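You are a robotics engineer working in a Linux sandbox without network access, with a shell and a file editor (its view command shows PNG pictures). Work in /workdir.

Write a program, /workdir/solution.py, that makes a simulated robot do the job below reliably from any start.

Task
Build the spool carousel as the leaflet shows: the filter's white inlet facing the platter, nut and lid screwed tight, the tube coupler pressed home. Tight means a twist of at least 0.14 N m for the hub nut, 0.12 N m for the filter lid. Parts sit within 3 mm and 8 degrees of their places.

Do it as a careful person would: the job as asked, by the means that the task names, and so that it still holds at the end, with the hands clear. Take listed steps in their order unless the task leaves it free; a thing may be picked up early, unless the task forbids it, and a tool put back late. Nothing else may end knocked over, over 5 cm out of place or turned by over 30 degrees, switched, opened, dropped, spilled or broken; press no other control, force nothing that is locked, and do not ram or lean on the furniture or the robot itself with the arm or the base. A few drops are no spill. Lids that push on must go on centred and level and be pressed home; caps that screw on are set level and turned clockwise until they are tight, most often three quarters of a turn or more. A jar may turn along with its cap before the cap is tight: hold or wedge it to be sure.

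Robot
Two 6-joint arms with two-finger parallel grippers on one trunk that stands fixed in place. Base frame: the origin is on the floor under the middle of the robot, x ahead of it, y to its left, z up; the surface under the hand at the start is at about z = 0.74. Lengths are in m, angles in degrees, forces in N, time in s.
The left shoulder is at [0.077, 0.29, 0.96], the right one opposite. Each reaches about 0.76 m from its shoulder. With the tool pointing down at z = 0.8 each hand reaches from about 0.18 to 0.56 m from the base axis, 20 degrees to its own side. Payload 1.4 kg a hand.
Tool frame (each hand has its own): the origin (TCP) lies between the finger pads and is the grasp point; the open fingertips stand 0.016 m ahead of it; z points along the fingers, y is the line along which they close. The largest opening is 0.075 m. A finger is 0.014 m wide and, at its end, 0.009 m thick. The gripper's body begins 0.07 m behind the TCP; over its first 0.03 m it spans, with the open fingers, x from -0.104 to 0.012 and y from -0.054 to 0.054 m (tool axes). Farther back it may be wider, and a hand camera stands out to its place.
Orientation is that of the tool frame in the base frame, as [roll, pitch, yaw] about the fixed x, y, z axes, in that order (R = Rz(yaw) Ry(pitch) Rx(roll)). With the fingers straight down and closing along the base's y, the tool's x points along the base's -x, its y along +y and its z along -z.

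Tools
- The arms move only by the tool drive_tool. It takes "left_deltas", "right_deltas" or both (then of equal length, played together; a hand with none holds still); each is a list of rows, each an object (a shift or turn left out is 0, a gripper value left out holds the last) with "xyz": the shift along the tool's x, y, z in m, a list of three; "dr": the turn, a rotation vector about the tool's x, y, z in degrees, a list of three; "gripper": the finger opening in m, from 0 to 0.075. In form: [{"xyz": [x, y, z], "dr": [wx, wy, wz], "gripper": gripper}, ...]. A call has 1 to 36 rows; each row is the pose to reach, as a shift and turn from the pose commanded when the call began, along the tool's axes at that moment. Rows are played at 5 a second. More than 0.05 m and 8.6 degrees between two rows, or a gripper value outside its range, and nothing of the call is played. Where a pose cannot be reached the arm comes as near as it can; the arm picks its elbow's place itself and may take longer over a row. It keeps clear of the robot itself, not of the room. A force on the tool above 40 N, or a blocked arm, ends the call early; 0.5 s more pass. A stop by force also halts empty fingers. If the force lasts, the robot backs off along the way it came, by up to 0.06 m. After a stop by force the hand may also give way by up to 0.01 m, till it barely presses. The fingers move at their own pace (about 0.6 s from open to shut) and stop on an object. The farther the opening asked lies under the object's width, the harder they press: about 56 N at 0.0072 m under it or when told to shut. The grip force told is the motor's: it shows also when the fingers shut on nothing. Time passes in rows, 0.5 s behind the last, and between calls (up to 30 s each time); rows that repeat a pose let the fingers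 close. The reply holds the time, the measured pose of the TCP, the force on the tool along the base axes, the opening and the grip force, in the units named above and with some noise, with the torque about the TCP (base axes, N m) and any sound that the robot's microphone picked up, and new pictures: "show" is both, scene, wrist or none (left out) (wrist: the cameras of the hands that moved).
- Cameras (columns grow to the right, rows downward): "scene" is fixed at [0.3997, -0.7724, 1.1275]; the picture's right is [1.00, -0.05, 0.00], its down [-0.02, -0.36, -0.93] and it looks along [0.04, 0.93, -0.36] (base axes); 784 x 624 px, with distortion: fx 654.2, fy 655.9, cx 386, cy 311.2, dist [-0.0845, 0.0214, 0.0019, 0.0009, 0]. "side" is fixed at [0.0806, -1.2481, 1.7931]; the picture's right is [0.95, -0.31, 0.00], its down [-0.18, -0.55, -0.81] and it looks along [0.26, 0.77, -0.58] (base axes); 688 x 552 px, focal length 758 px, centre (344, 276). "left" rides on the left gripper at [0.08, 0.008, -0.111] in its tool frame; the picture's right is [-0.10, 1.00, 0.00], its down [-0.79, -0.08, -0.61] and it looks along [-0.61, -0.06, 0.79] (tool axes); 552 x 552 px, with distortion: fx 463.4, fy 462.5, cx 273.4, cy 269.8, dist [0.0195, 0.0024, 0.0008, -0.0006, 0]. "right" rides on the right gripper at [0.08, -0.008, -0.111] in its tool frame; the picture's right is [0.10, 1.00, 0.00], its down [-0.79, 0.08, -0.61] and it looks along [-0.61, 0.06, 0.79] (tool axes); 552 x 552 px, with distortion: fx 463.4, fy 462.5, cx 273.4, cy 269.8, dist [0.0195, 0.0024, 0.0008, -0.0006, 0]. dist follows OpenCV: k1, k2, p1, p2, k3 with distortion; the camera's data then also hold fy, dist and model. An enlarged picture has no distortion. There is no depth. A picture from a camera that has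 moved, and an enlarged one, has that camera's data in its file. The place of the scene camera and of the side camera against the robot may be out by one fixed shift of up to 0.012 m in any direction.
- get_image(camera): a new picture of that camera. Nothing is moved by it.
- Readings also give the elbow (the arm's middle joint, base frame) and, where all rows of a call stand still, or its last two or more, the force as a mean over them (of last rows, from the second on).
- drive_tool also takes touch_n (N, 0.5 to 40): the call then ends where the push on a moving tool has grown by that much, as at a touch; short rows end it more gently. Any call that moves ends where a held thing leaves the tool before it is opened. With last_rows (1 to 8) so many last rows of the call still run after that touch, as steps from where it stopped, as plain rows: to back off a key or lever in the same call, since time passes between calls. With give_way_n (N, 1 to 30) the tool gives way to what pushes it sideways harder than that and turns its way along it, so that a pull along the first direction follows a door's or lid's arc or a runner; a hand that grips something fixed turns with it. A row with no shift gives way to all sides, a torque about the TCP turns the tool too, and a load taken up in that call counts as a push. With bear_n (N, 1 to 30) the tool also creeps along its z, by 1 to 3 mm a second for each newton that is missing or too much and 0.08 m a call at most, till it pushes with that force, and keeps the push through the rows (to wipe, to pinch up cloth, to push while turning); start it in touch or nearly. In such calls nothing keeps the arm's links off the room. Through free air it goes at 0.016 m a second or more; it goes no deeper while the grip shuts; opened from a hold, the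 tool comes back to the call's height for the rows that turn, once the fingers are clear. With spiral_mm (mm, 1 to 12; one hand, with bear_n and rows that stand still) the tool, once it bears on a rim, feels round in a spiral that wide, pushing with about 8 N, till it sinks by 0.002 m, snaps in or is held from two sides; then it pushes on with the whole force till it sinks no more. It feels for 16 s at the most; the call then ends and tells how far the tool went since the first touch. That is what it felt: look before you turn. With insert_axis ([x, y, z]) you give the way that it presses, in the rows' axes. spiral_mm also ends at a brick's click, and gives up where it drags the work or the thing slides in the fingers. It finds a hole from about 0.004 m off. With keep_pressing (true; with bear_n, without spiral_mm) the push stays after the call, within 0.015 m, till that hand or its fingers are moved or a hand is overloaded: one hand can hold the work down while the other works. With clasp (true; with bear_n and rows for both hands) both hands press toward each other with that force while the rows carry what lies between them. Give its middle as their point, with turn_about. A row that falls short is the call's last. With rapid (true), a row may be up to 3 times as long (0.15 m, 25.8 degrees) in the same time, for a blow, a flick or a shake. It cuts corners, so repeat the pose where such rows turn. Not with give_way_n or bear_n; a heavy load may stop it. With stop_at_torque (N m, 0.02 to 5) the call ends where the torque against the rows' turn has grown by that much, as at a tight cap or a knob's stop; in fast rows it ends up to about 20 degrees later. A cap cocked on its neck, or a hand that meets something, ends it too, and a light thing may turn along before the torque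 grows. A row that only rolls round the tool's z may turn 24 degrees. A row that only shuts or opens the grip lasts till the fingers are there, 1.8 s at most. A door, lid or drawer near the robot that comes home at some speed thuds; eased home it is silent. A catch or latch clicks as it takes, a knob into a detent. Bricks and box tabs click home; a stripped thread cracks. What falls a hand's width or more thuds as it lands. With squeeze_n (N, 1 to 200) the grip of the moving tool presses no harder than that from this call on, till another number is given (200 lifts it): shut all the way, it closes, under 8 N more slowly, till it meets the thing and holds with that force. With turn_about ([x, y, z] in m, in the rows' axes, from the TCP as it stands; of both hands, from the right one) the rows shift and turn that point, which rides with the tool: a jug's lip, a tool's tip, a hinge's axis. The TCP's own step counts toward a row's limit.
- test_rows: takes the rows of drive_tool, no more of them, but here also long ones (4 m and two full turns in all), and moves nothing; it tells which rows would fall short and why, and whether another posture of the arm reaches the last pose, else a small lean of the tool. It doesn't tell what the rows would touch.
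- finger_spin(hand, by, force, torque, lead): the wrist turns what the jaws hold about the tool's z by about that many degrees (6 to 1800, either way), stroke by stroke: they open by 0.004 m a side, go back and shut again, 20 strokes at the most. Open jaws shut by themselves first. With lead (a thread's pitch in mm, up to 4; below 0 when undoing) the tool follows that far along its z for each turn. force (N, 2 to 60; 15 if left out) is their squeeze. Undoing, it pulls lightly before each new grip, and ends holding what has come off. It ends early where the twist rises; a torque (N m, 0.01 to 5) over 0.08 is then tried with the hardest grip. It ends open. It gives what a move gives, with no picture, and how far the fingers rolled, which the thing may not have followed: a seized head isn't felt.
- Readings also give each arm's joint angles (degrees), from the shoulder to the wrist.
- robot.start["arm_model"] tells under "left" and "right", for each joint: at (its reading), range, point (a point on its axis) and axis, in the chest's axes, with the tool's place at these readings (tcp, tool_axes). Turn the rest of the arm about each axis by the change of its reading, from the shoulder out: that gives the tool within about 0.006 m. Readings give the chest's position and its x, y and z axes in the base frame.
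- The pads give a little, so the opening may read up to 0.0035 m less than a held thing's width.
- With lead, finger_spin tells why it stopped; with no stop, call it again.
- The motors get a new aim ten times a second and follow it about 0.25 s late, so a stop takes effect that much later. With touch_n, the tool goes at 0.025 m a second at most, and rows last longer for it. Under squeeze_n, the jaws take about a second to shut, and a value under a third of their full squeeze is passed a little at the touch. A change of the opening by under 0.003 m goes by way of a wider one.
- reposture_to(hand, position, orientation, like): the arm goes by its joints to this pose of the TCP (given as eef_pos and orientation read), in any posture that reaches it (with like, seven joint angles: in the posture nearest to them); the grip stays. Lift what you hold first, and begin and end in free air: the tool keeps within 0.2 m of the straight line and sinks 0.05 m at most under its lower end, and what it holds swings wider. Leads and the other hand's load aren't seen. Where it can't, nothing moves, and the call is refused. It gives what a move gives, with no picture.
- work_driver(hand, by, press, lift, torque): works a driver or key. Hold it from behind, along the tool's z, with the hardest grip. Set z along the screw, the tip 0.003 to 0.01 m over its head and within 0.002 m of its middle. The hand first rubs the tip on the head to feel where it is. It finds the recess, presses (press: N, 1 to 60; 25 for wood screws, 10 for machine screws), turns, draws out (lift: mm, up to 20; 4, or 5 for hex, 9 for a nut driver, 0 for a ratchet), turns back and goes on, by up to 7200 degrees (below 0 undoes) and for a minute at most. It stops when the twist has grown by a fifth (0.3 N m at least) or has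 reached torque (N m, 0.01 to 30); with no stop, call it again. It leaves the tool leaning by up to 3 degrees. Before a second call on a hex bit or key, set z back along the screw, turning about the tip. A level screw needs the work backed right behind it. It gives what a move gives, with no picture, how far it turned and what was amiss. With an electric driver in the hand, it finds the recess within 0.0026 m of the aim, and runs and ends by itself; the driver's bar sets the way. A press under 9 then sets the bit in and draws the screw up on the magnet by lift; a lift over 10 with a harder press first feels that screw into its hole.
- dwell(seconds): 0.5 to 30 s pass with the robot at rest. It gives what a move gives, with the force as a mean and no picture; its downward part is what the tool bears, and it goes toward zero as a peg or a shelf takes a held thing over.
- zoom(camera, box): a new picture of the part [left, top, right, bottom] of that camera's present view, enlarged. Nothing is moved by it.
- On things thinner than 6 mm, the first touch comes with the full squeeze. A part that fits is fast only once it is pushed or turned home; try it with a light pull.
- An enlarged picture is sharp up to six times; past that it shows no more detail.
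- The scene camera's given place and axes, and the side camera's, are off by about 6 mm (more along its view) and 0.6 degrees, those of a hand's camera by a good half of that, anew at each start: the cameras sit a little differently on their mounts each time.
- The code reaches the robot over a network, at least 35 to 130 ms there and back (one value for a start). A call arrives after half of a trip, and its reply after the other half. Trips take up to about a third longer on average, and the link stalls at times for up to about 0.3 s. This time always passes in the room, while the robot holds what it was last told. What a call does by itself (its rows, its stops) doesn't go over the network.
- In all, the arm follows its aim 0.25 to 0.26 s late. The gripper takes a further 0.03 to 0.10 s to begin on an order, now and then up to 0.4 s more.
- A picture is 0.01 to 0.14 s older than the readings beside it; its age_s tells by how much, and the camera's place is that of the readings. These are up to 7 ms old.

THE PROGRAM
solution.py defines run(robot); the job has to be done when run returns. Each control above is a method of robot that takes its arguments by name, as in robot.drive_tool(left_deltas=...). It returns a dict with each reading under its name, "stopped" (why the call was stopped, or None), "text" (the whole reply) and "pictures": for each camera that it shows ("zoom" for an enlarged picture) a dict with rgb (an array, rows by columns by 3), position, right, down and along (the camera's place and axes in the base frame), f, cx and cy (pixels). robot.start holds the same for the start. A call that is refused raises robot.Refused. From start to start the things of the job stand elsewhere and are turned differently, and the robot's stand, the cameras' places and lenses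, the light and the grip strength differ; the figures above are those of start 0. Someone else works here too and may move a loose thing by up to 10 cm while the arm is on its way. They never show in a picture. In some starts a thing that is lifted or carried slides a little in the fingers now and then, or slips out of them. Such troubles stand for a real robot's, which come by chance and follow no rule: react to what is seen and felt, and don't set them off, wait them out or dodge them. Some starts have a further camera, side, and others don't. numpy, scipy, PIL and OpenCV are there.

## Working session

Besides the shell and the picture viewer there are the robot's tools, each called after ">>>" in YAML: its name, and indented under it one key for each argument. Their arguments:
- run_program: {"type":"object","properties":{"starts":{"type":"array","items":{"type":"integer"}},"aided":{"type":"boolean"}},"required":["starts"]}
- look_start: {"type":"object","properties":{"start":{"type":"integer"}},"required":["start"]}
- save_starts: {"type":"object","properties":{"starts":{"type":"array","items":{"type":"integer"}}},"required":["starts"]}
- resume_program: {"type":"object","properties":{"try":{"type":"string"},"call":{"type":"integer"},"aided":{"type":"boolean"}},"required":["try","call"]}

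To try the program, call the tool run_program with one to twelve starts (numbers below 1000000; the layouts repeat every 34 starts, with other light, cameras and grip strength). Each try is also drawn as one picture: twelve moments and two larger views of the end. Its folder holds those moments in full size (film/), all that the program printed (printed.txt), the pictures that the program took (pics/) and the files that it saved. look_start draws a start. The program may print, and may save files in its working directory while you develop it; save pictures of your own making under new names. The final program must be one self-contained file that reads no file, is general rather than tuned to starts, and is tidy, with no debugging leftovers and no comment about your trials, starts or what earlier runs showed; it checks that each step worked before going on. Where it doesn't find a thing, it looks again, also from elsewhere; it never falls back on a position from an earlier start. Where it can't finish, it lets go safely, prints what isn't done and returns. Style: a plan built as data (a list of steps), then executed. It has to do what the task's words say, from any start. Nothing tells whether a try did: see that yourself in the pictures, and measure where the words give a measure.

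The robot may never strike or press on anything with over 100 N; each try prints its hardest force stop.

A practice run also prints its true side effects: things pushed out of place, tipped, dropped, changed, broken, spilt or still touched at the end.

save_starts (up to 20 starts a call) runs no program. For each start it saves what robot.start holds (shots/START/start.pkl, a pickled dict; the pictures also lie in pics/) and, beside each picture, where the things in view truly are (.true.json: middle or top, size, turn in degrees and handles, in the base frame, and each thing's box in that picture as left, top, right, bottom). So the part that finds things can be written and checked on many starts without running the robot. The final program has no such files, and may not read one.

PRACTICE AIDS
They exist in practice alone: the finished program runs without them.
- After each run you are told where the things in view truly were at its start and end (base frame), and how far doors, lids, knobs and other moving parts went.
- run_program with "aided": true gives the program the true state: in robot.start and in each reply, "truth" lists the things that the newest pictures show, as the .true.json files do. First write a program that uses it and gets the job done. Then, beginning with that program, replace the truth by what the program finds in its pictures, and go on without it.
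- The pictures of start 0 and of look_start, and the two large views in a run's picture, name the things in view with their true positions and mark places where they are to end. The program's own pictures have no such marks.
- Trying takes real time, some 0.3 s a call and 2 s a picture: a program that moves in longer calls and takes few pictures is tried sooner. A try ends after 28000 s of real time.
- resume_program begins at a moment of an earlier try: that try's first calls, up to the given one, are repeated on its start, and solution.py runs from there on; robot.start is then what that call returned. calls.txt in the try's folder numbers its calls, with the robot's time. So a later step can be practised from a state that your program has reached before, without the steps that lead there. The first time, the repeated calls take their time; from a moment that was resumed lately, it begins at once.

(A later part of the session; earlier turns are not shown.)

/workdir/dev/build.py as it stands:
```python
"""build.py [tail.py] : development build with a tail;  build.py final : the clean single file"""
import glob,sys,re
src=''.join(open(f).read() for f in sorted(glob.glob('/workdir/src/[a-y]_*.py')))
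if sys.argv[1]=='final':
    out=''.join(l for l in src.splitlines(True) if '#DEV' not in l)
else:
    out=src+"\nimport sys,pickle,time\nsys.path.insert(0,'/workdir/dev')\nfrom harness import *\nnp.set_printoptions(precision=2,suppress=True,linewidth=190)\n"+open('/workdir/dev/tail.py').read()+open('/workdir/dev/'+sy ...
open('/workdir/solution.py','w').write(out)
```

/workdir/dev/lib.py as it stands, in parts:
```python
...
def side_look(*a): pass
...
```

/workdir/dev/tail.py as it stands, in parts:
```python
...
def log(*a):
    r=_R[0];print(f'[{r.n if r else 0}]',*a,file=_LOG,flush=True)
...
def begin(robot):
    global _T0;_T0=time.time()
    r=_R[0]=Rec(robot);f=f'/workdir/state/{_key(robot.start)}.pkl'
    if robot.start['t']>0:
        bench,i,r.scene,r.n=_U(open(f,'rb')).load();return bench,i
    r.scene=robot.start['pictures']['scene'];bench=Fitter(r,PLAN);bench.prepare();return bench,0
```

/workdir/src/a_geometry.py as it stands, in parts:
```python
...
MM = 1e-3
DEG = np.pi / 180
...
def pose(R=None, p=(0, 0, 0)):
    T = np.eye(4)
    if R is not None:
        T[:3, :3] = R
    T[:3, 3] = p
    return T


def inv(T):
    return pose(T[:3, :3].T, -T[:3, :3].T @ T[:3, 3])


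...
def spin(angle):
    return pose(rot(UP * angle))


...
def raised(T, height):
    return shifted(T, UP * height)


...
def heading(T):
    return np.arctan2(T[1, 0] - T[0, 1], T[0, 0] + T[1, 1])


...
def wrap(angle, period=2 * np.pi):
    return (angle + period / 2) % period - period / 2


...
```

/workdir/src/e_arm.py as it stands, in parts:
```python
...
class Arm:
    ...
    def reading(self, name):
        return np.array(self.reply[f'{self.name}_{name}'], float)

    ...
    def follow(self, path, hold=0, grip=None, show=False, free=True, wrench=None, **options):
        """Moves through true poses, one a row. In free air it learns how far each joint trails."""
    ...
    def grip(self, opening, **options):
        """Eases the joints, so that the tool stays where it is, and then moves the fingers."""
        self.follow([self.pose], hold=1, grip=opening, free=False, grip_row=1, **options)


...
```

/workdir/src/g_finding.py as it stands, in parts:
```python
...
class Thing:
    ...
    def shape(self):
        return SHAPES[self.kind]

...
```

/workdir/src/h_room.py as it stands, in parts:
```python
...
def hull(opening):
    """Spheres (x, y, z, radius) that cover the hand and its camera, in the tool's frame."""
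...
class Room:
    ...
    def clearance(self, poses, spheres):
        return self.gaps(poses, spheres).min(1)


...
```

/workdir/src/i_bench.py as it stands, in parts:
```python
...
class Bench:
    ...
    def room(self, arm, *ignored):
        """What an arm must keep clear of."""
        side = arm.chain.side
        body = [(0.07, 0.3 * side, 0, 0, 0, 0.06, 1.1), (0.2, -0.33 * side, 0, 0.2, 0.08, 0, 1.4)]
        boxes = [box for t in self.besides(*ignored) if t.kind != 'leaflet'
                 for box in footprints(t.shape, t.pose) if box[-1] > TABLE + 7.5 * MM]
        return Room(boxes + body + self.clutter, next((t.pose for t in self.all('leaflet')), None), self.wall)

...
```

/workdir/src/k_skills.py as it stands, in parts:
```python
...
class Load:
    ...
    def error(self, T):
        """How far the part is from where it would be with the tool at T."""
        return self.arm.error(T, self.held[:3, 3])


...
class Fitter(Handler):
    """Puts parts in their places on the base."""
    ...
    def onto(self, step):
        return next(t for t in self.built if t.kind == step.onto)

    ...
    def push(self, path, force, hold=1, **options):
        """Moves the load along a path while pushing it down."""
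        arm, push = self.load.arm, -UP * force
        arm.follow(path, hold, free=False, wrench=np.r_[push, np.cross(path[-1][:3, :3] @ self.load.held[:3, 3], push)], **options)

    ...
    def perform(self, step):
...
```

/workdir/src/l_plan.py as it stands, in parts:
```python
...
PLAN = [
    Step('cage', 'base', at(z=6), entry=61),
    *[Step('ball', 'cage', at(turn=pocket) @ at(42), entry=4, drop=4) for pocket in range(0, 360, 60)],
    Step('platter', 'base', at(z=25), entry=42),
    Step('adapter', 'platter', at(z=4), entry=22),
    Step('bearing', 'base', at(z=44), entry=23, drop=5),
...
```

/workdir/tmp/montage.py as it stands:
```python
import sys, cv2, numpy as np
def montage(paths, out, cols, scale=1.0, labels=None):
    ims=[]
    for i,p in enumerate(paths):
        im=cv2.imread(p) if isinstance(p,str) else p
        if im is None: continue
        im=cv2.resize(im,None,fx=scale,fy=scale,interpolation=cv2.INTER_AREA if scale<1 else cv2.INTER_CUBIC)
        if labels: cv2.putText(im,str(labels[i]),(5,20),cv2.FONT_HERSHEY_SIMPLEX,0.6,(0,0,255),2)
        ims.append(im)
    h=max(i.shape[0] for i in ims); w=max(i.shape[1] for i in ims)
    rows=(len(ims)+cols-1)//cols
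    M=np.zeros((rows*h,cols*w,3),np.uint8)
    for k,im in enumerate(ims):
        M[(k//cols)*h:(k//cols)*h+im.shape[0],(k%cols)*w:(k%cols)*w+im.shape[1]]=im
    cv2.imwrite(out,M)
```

```bash
cd /workdir && cat dev/harness.py dev/m.py dev/mm.py dev/an10.py && ls runs | tail -30 && df -h /workdir && du -sh runs state
```

```text
"""development-only wrapper: records every call so that a run can be replayed offline"""
import pickle,time,os,json,glob,cv2,numpy as np
class Rec:
    def __init__(s,robot):
        s._r=robot;s.start=robot.start;s.Refused=robot.Refused;s.n=0;s.f=open('rec.pkl','wb');s.real=0;s._dump(('start',{},robot.start))
    def _dump(s,e):
        r=e[2]
        if isinstance(r,dict):
            r=dict(r);r['pictures']={k:dict(p,rgb=cv2.imencode('.png',np.asarray(p['rgb']),[cv2.IMWRITE_PNG_COMPRESSION,1])[1]) for k,p in r.get('pictures',{}).items()}
        pickle.dump((e[0],e[1],r),s.f);s.f.flush()
    def __getattr__(s,name):
        if name.startswith('_'): raise AttributeError(name)
        def call(**kw):
            t=time.time()
            try: r=getattr(s._r,name)(**kw)
            except s.Refused as e: s._dump((name,kw,str(e)));raise
            s.real+=time.time()-t;s.n+=1;s._dump((name,kw,r));return r
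        return call
def read(run,pics=True):
    f=open(glob.glob(f'/workdir/runs/{run}/rec.pkl')[0] if '_' in run else glob.glob(f'/workdir/runs/{run}*/rec.pkl')[0],'rb')
    while True:
        try: e=pickle.load(f)
        except EOFError: return
        if isinstance(e[2],dict) and pics:
            for p in e[2]['pictures'].values(): p['rgb']=cv2.imdecode(p['rgb'],1)
        yield e
class End(BaseException): pass
class Replay:
    class Refused(Exception): pass
    def __init__(s,run,upto=10**9,skip=0):
        s.it=read(run);s.start=next(s.it)[2];s.n=0;s.upto=upto;s.real=0
        for _ in range(skip): e=next(s.it);s.n+=1
    def __getattr__(s,name):
        if name.startswith('_'): raise AttributeError(name)
        def call(**kw):
            e=next(s.it,None)
            if e is None or s.n>=s.upto: raise End('end')
            if e[0]!=name: raise End(f'diverged at {s.n+1}: {name} vs {e[0]}')
            if isinstance(e[2],str): raise s.Refused(e[2])
            s.n+=1;return e[2]
        return call
import sys,glob;sys.path.insert(0,'/workdir/tmp')
from montage import montage
run,a,b=sys.argv[1],int(sys.argv[2]),int(sys.argv[3]);pat=sys.argv[4].split(',') if len(sys.argv)>4 else ['']
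F=[f for f in sorted(glob.glob(f'/workdir/runs/{run}/dbg/*.jpg')) if a<=int(f.split('/')[-1][:4])<=b and any(p in f.split('/')[-1] for p in pat)]
import cv2
I=[cv2.resize(cv2.imread(f),(552,552)) for f in F];n=len(I);c=2 if n<=4 else 3 if n<=9 else 4 if n<=16 else 6
montage(I,'/workdir/tmp/m.png',c,min(1,1400/552/c));print(n)
"""mm.py run:call[:pat] ... -> montage"""
import sys,glob,cv2;sys.path.insert(0,'/workdir/tmp')
from montage import montage
F=[]
for a in sys.argv[1:]:
    r,c,*p=a.split(':');r=r.replace('s','_start')
    for n in c.split(','): F+=sorted(glob.glob(f'/workdir/runs/{r}/dbg/{int(n):04d}*{p[0] if p else ""}*'))
I=[cv2.resize(cv2.imread(f),(552,552)) for f in F];n=len(I);c=2 if n<=4 else 3 if n<=9 else 4 if n<=16 else 6
montage(I,'/workdir/tmp/m.png',c,min(1,1400/552/c));print(n)
from lib import *
run=sys.argv[1]
s=int(re.search(r'start(\d+)',run).group(1))%34
th=json.load(open(f'/workdir/shots/{s}/pics/000_scene.true.json'))['things']
for t in th:
    if len(sys.argv)>2: print({k:v for k,v in t.items() if k not in('box',)})
f=open(f'/workdir/runs/{run}/fits.pkl','rb');E=[]
while True:
    try:E.append(pickle.load(f))
    except EOFError:break
B=[e['poses'][0][1] for e in E if e['text'].startswith('base')]
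b=pose(rot(UP*np.median([heading(x) for x in B])),np.median([x[:3,3] for x in B],0));b[2,3]=TABLE
TR=truth(run,b);print('base',b[:3,3]/MM,heading(b)/DEG,th[0]['centre'],th[0]['yaw'])
for e in E:
    k,T,_=e['poses'][0]
    if k in('base',None) or e['text'].startswith('held'):continue
    c=[(np.linalg.norm(T[:2,3]-t[:2,3]),t) for n,t,_ in TR if n==k]
    if c:
        d,t=min(c,key=lambda x:x[0])
        if d<.012: print(e['n'],e['text'],(T[:3,3]-t[:3,3])/MM,'sight',unit(T[:3,3]-e['place'][:3,3]))
011_start10
012_start1
012_start23
012_start27
013_start0
013_start2
013_start3
013_start4
013_start5
013_start6
013_start7
013_start8
014_start0
014_start3
015_start3
016_start3
017_start3
017_start5
018_start3
019_start0
019_start10
019_start3
019_start7
020_start0
020_start10
020_start14
020_start21
020_start3
020_start7
021_start10
Filesystem      Size  Used Avail Use% Mounted on
/dev/vda        252G  5.3G   76G   7% /
2.6G	runs
1.1G	state
```

View /workdir/tmp/leaflet.png

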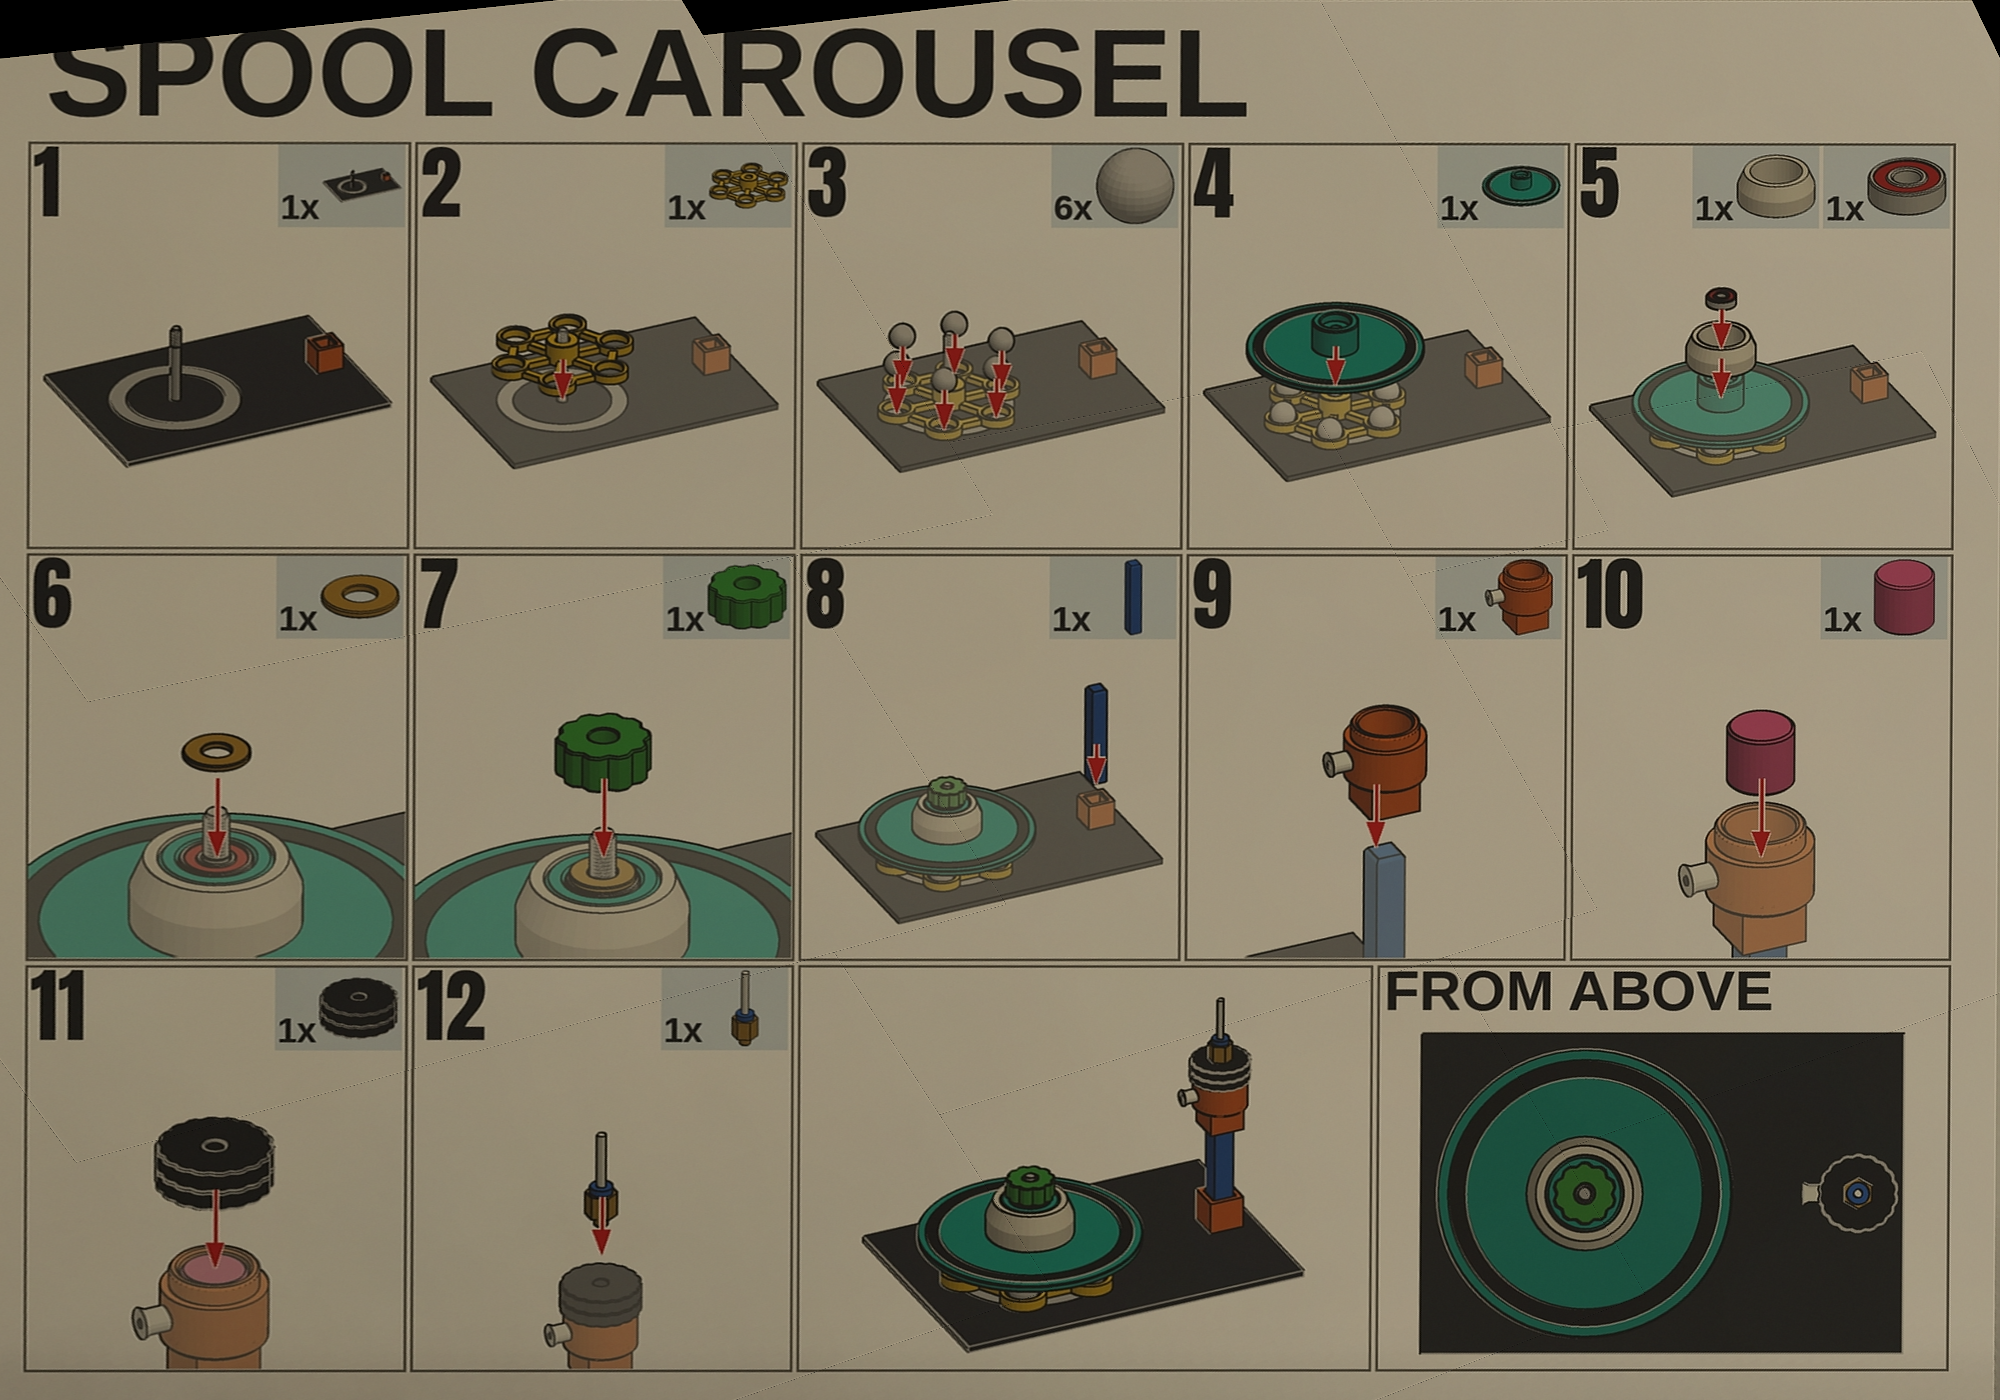

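View /workdir/start0/pics/000_scene.png

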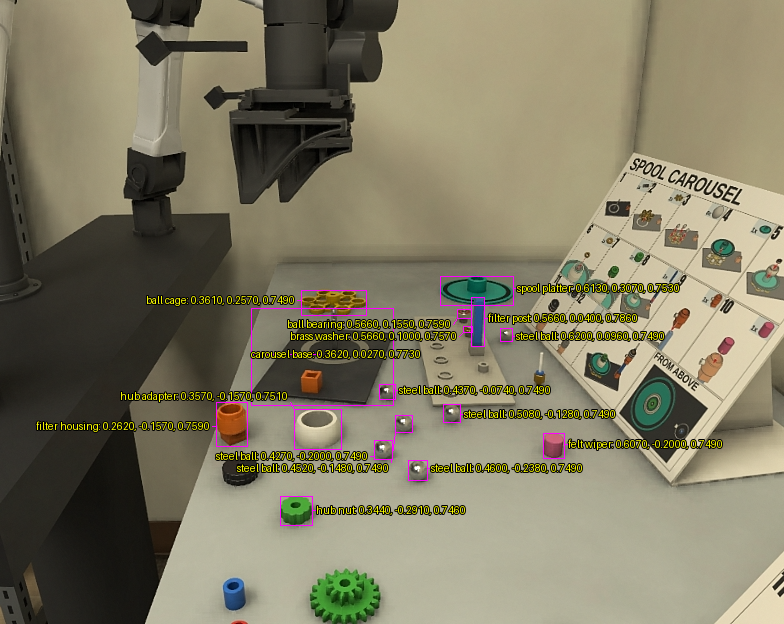

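```bash
cd /workdir && cat > dev/t5.py <<'EOF'
SIDE=True;RETRY=False
def exp(self,step,T):
    load=self.load;arm=load.arm;part=load.part;onto=self.onto(step);per=round(part.shape.period/DEG)
    seat=T@load.held;P=lambda a,z: raised(seat,z)@spin(a*DEG)@inv(load.held)
    def state(tag,a):
        ang=heading(inv(seat)@arm.pose@load.held)/DEG
        tr=[(t['name'][-4:],t['foot_top_z'],t['yaw']) for t in arm.reply.get('truth',[]) if any(k in t['name'] for k in('nut','lid','base','housing')) and t['centre'][1]>-.3] if isinstance(arm.reply.get('truth'),list) else ''
        log(tag,'cmd %.0f lag %.1f'%(a,wrap(a-ang,360)),load.error(T)/MM,'F',arm.reading('wrist_force'),'M',arm.reading('torque'),'J6lag %.2f'%((arm.command-arm.q)[5]/DEG),'w %.1f'%(arm.width/MM),tr,arm.reply.get('sound',''),[k for k in arm.reply if not k.startswith(('left','right','chest')) and k not in('t','text','pictures','truth','stopped')])
    z=lambda:load.error(T)[2]
    for f in(3,6): self.push([P(0,z())],f);state('push',0)
    side_look(arm,part.middle)
    A=np.arange(-300,301,10);room=self.room(arm,part);poses=np.array([P(a,0) for a in A])
    ok=(arm.room(poses)>6*DEG)&(room.clearance(poses,hull(arm.width+.008))>1*MM);i=j=30
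    while i>0 and ok[i-1]:i-=1
    while j<60 and ok[j+1]:j+=1
    lo,hi=A[i],A[j];log('range',lo,hi,arm.q/DEG);a=0;total=0
    for stroke in range(STROKES):
        while a-30>=lo:
            self.push([P(a-7.5*k,z()) for k in range(1,5)],4,show=True);a-=30;total+=30;state(f'turn {total}',a)
            if abs(wrap(a-heading(inv(seat)@arm.pose@load.held)/DEG,360))>LAG: break
        side_look(arm,part.middle)
        if a-30>=lo: break
        zz=z();arm.grip(arm.width+.008);b=a+int((hi-a)/per)*per
        arm.follow([P(x,zz+MM) for x in np.linspace(a,b,int((b-a)/8)+2)],hold=1);a=b;state('back',a);arm.grip(0,squeeze_n=25);state('shut',a)
    self.push([P(heading(inv(seat)@arm.pose@load.held)/DEG,z())],0);state('ease',a)
    return True
Fitter.screw=exp;STROKES=8;LAG=2.5
def run(robot):
    bench,first=begin(robot);s=int(os.getcwd().split('start')[-1])
    try:
        for i,step in list(enumerate(PLAN))[12 if s in(3,5,7) else 0:]:
            log('STEP',i,step.kind,'t',bench.arms[0].reply['t'],bench.arms[1].reply['t'])
            for k in range(3):
                try: bench.perform(step);break
                except Trouble as t:
                    if 'where it had' not in str(t) and 'slipped' not in str(t) or k==2: raise
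    except Exception: log(traceback.format_exc());print(traceback.format_exc()[-300:])
EOF
python3 dev/build.py t5.py
```

```text
(no output)
```

>>> run_program:
  starts: [10,21,3,5,7]
  aided: true

```text
start 10: the program ran to its end; ended at 894 s after 479 calls; force stops 0; side effects: none; picture: runs/022_start10/film.png
truly, at the start (base frame, m): carousel base middle [0.315, 0.081, 0.773], turned -90.0 degrees; ball cage middle [0.297, 0.373, 0.749], turned 137.0 degrees; steel ball middle [0.564, 0.096, 0.749], turned -91.0 degrees; steel ball middle [0.207, 0.123, 0.749], turned 139.0 degrees; steel ball middle [0.317, -0.084, 0.749], turned -128.0 degrees; steel ball middle [0.533, -0.12, 0.749], turned 139.0 degrees; steel ball middle [0.365, -0.254, 0.749], turned 76.0 degrees; steel ball middle [0.37, 0.219, 0.749], turned 126.0 degrees; spool platter middle [0.462, 0.341, 0.753], turned -90.0 degrees; ball bearing middle [0.516, 0.205, 0.759], turned -90.0 degrees; hub adapter middle [0.317, -0.166, 0.751], turned -6.0 degrees; brass washer middle [0.516, 0.15, 0.757], turned -90.0 degrees; filter post middle [0.516, 0.09, 0.786], turned -90.0 degrees; filter housing middle [0.234, -0.168, 0.759], turned -175.0 degrees; felt wiper middle [0.379, -0.202, 0.749], turned 112.0 degrees; hub nut middle [0.242, -0.102, 0.746], turned -27.0 degrees
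truly, at the end (base frame, m): carousel base middle [0.315, 0.081, 0.773], turned -90.0 degrees; ball cage middle [0.315, 0.115, 0.755], turned 81.0 degrees; steel ball middle [0.309, 0.074, 0.755], turned 118.0 degrees; steel ball middle [0.322, 0.157, 0.755], turned 133.0 degrees; steel ball middle [0.355, 0.13, 0.755], turned -66.0 degrees; steel ball middle [0.276, 0.101, 0.755], turned 167.0 degrees; steel ball middle [0.283, 0.141, 0.755], turned 162.0 degrees; steel ball middle [0.348, 0.088, 0.755], turned 102.0 degrees; spool platter middle [0.315, 0.115, 0.778], turned -134.0 degrees; ball bearing middle [0.315, 0.115, 0.787], turned -114.0 degrees; hub adapter middle [0.315, 0.115, 0.78], turned 26.0 degrees; brass washer middle [0.315, 0.115, 0.792], turned -165.0 degrees; filter post middle [0.315, -0.005, 0.786], turned -180.0 degrees; filter housing middle [0.315, -0.001, 0.831], turned -90.0 degrees; felt wiper middle [0.315, -0.006, 0.839], turned 144.0 degrees; hub nut middle [0.315, 0.115, 0.802], turned -9.0 degrees
step);break
         ~~~~~~~~~~~~~^^^^^^
  File "solution.py", line 2105, in perform
    return self.inspect(step, part)
           ~~~~~~~~~~~~^^^^^^^^^^^^
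  File "solution.py", line 2091, in inspect
    raise Trouble(f'the {part.kind} stands too high')
<run_path>.Trouble: the felt stands too high

start 21: the program ran to its end; ended at 574 s after 301 calls; force stops 0; side effects: none; picture: runs/022_start21/film.png
truly, at the start (base frame, m): carousel base middle [0.342, 0.011, 0.773], turned -94.0 degrees; ball cage middle [0.32, 0.256, 0.749], turned 5.0 degrees; steel ball middle [0.47, 0.25, 0.749], turned 47.0 degrees; steel ball middle [0.413, 0.195, 0.749], turned -95.0 degrees; steel ball middle [0.424, -0.088, 0.749], turned -89.0 degrees; steel ball middle [0.449, -0.257, 0.749], turned 59.0 degrees; steel ball middle [0.311, -0.237, 0.749], turned -147.0 degrees; steel ball middle [0.483, 0.185, 0.749], turned 88.0 degrees; spool platter middle [0.556, 0.369, 0.753], turned -64.0 degrees; ball bearing middle [0.609, 0.068, 0.759], turned -95.0 degrees; hub adapter middle [0.363, -0.167, 0.751], turned -90.0 degrees; brass washer middle [0.605, 0.014, 0.757], turned -95.0 degrees; filter post middle [0.6, -0.046, 0.786], turned -95.0 degrees; filter housing middle [0.295, -0.302, 0.759], turned 170.0 degrees; felt wiper middle [0.534, -0.247, 0.749], turned 49.0 degrees; hub nut middle [0.271, -0.176, 0.746], turned -93.0 degrees
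truly, at the end (base frame, m): carousel base middle [0.342, 0.011, 0.773], turned -94.0 degrees; ball cage middle [0.344, 0.044, 0.755], turned -23.0 degrees; steel ball middle [0.384, 0.028, 0.755], turned 12.0 degrees; steel ball middle [0.378, 0.07, 0.755], turned -89.0 degrees; steel ball middle [0.339, 0.086, 0.755], turned -31.0 degrees; steel ball middle [0.305, 0.06, 0.755], turned 163.0 degrees; steel ball middle [0.349, 0.002, 0.755], turned 172.0 degrees; steel ball middle [0.311, 0.018, 0.755], turned 16.0 degrees; spool platter middle [0.345, 0.045, 0.778], turned -67.0 degrees; ball bearing middle [0.345, 0.045, 0.787], turned -110.0 degrees; hub adapter middle [0.345, 0.044, 0.78], turned -56.0 degrees; brass washer middle [0.604, 0.014, 0.757], turned -104.0 degrees; filter post middle [0.6, -0.046, 0.786], turned -95.0 degrees; filter housing middle [0.295, -0.302, 0.759], turned 170.0 degrees; felt wiper middle [0.534, -0.247, 0.749], turned 49.0 degrees; hub nut middle [0.271, -0.176, 0.746], turned -93.0 degrees
^^^^^^^^^^^^^^^^^^^^^^^^^^^^^^^^^^^^^^^^^^^^^^^^
  File "solution.py", line 904, in drive
    raise Trouble(f'the {self.name} arm was stopped: {why}')
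<run_path>.Trouble: the left arm was stopped: stopped in row 4 (left hand): the held thing left the tool; the commanded pose is now the measured one

start 3: the program ran to its end; ended at 278 s after 117 calls; force stops 0; side effects: none; picture: runs/022_start3/film.png
truly, at the start (base frame, m): carousel base middle [0.368, 0.1, 0.773], turned -87.0 degrees; ball cage middle [0.292, 0.416, 0.749], turned -137.0 degrees; steel ball middle [0.528, 0.087, 0.755], turned -41.0 degrees; steel ball middle [0.55, -0.024, 0.749], turned 157.0 degrees; steel ball middle [0.444, -0.17, 0.749], turned 165.0 degrees; steel ball middle [0.419, -0.04, 0.749], turned -122.0 degrees; steel ball middle [0.259, -0.107, 0.749], turned -74.0 degrees; steel ball middle [0.482, 0.075, 0.755], turned -147.0 degrees; spool platter middle [0.47, 0.466, 0.753], turned -9.0 degrees; ball bearing middle [0.55, 0.264, 0.759], turned -90.0 degrees; hub adapter middle [0.425, -0.108, 0.751], turned 90.0 degrees; brass washer middle [0.55, 0.209, 0.757], turned -90.0 degrees; filter post middle [0.55, 0.149, 0.786], turned -90.0 degrees; filter housing middle [0.319, -0.157, 0.759], turned 33.0 degrees; felt wiper middle [0.355, -0.094, 0.749], turned -8.0 degrees; hub nut middle [0.577, -0.109, 0.746], turned 1.0 degrees
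truly, at the end (base frame, m): carousel base middle [0.368, 0.1, 0.773], turned -87.0 degrees; ball cage middle [0.292, 0.416, 0.749], turned -137.0 degrees; steel ball middle [0.528, 0.087, 0.755], turned -41.0 degrees; steel ball middle [0.55, -0.024, 0.749], turned 157.0 degrees; steel ball middle [0.444, -0.17, 0.749], turned 165.0 degrees; steel ball middle [0.419, -0.04, 0.749], turned -122.0 degrees; steel ball middle [0.259, -0.107, 0.749], turned -74.0 degrees; steel ball middle [0.482, 0.075, 0.755], turned -147.0 degrees; spool platter middle [0.47, 0.466, 0.753], turned -9.0 degrees; ball bearing middle [0.549, 0.264, 0.759], turned -90.0 degrees; hub adapter middle [0.425, -0.108, 0.751], turned 90.0 degrees; brass washer middle [0.55, 0.209, 0.757], turned -90.0 degrees; filter post middle [0.372, 0.014, 0.786], turned -177.0 degrees; filter housing middle [0.372, 0.018, 0.831], turned -87.0 degrees; felt wiper middle [0.373, 0.014, 0.839], turned 1.0 degrees; hub nut middle [0.577, -0.109, 0.746], turned 1.0 degrees
step);break
         ~~~~~~~~~~~~~^^^^^^
  File "solution.py", line 2105, in perform
    return self.inspect(step, part)
           ~~~~~~~~~~~~^^^^^^^^^^^^
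  File "solution.py", line 2091, in inspect
    raise Trouble(f'the {part.kind} stands too high')
<run_path>.Trouble: the felt stands too high

start 5: the program ran to its end; ended at 384 s after 198 calls; force stops 0; side effects: none; picture: runs/022_start5/film.png
truly, at the start (base frame, m): carousel base middle [0.362, 0.113, 0.773], turned 102.0 degrees; ball cage middle [0.354, 0.417, 0.749], turned -83.0 degrees; steel ball middle [0.353, 0.28, 0.749], turned 17.0 degrees; steel ball middle [0.629, 0.352, 0.749], turned -136.0 degrees; steel ball middle [0.541, -0.044, 0.749], turned -83.0 degrees; steel ball middle [0.469, 0.275, 0.749], turned -25.0 degrees; steel ball middle [0.388, -0.113, 0.749], turned -81.0 degrees; steel ball middle [0.519, -0.102, 0.749], turned 36.0 degrees; spool platter middle [0.5, 0.414, 0.753], turned -86.0 degrees; ball bearing middle [0.566, 0.255, 0.759], turned -90.0 degrees; hub adapter middle [0.302, -0.229, 0.751], turned 111.0 degrees; brass washer middle [0.566, 0.2, 0.757], turned -90.0 degrees; filter post middle [0.566, 0.14, 0.786], turned -90.0 degrees; filter housing middle [0.363, -0.055, 0.759], turned -163.0 degrees; felt wiper middle [0.309, -0.036, 0.749], turned 132.0 degrees; hub nut middle [0.541, -0.167, 0.746], turned -64.0 degrees
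truly, at the end (base frame, m): carousel base middle [0.362, 0.113, 0.773], turned 102.0 degrees; ball cage middle [0.354, 0.417, 0.749], turned -83.0 degrees; steel ball middle [0.353, 0.28, 0.749], turned 17.0 degrees; steel ball middle [0.629, 0.352, 0.749], turned -136.0 degrees; steel ball middle [0.541, -0.044, 0.749], turned -83.0 degrees; steel ball middle [0.469, 0.275, 0.749], turned -25.0 degrees; steel ball middle [0.388, -0.113, 0.749], turned -81.0 degrees; steel ball middle [0.519, -0.102, 0.749], turned 36.0 degrees; spool platter middle [0.5, 0.414, 0.753], turned -86.0 degrees; ball bearing middle [0.566, 0.255, 0.759], turned -90.0 degrees; hub adapter middle [0.302, -0.229, 0.751], turned 111.0 degrees; brass washer middle [0.566, 0.2, 0.757], turned -90.0 degrees; filter post middle [0.344, 0.196, 0.786], turned -77.0 degrees; filter housing middle [0.345, 0.193, 0.831], turned 105.0 degrees; felt wiper middle [0.344, 0.197, 0.839], turned 174.0 degrees; hub nut middle [0.541, -0.167, 0.746], turned -64.0 degrees

start 7: the program ran to its end; ended at 565 s after 265 calls; force stops 0; side effects: none; picture: runs/022_start7/film.png
truly, at the start (base frame, m): carousel base middle [0.311, 0.026, 0.773], turned -83.0 degrees; ball cage middle [0.297, 0.376, 0.749], turned -113.0 degrees; steel ball middle [0.586, 0.131, 0.749], turned -24.0 degrees; steel ball middle [0.574, -0.046, 0.749], turned -71.0 degrees; steel ball middle [0.571, 0.071, 0.749], turned 22.0 degrees; steel ball middle [0.357, -0.225, 0.749], turned -150.0 degrees; steel ball middle [0.433, -0.231, 0.749], turned 146.0 degrees; steel ball middle [0.424, -0.019, 0.749], turned -170.0 degrees; spool platter middle [0.486, 0.322, 0.753], turned 48.0 degrees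; ball bearing middle [0.516, 0.155, 0.759], turned -90.0 degrees; hub adapter middle [0.244, -0.136, 0.751], turned -87.0 degrees; brass washer middle [0.516, 0.1, 0.757], turned -90.0 degrees; filter post middle [0.516, 0.04, 0.786], turned -90.0 degrees; filter housing middle [0.433, -0.285, 0.759], turned 140.0 degrees; felt wiper middle [0.356, 0.26, 0.75], turned 179.0 degrees; hub nut middle [0.333, -0.143, 0.746], turned 178.0 degrees
truly, at the end (base frame, m): carousel base middle [0.311, 0.026, 0.773], turned -83.0 degrees; ball cage middle [0.297, 0.376, 0.749], turned -113.0 degrees; steel ball middle [0.586, 0.131, 0.749], turned -24.0 degrees; steel ball middle [0.574, -0.046, 0.749], turned -71.0 degrees; steel ball middle [0.571, 0.071, 0.749], turned 22.0 degrees; steel ball middle [0.357, -0.225, 0.749], turned -150.0 degrees; steel ball middle [0.433, -0.231, 0.749], turned 146.0 degrees; steel ball middle [0.424, -0.019, 0.749], turned -170.0 degrees; spool platter middle [0.486, 0.322, 0.753], turned 48.0 degrees; ball bearing middle [0.518, 0.156, 0.759], turned -91.0 degrees; hub adapter middle [0.244, -0.136, 0.751], turned -87.0 degrees; brass washer middle [0.516, 0.101, 0.757], turned -91.0 degrees; filter post middle [0.322, -0.059, 0.786], turned -171.0 degrees; filter housing middle [0.321, -0.055, 0.831], turned -79.0 degrees; felt wiper middle [0.322, -0.059, 0.839], turned -65.0 degrees; hub nut middle [0.333, -0.143, 0.746], turned 178.0 degrees
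~~~~~~~~~~~^^^^^^
  File "solution.py", line 2105, in perform
    return self.inspect(step, part)
           ~~~~~~~~~~~~^^^^^^^^^^^^
  File "solution.py", line 2088, in inspect
    raise Trouble(f'the {part.kind} did not stay in its place')
<run_path>.Trouble: the coupler did not stay in its place
```

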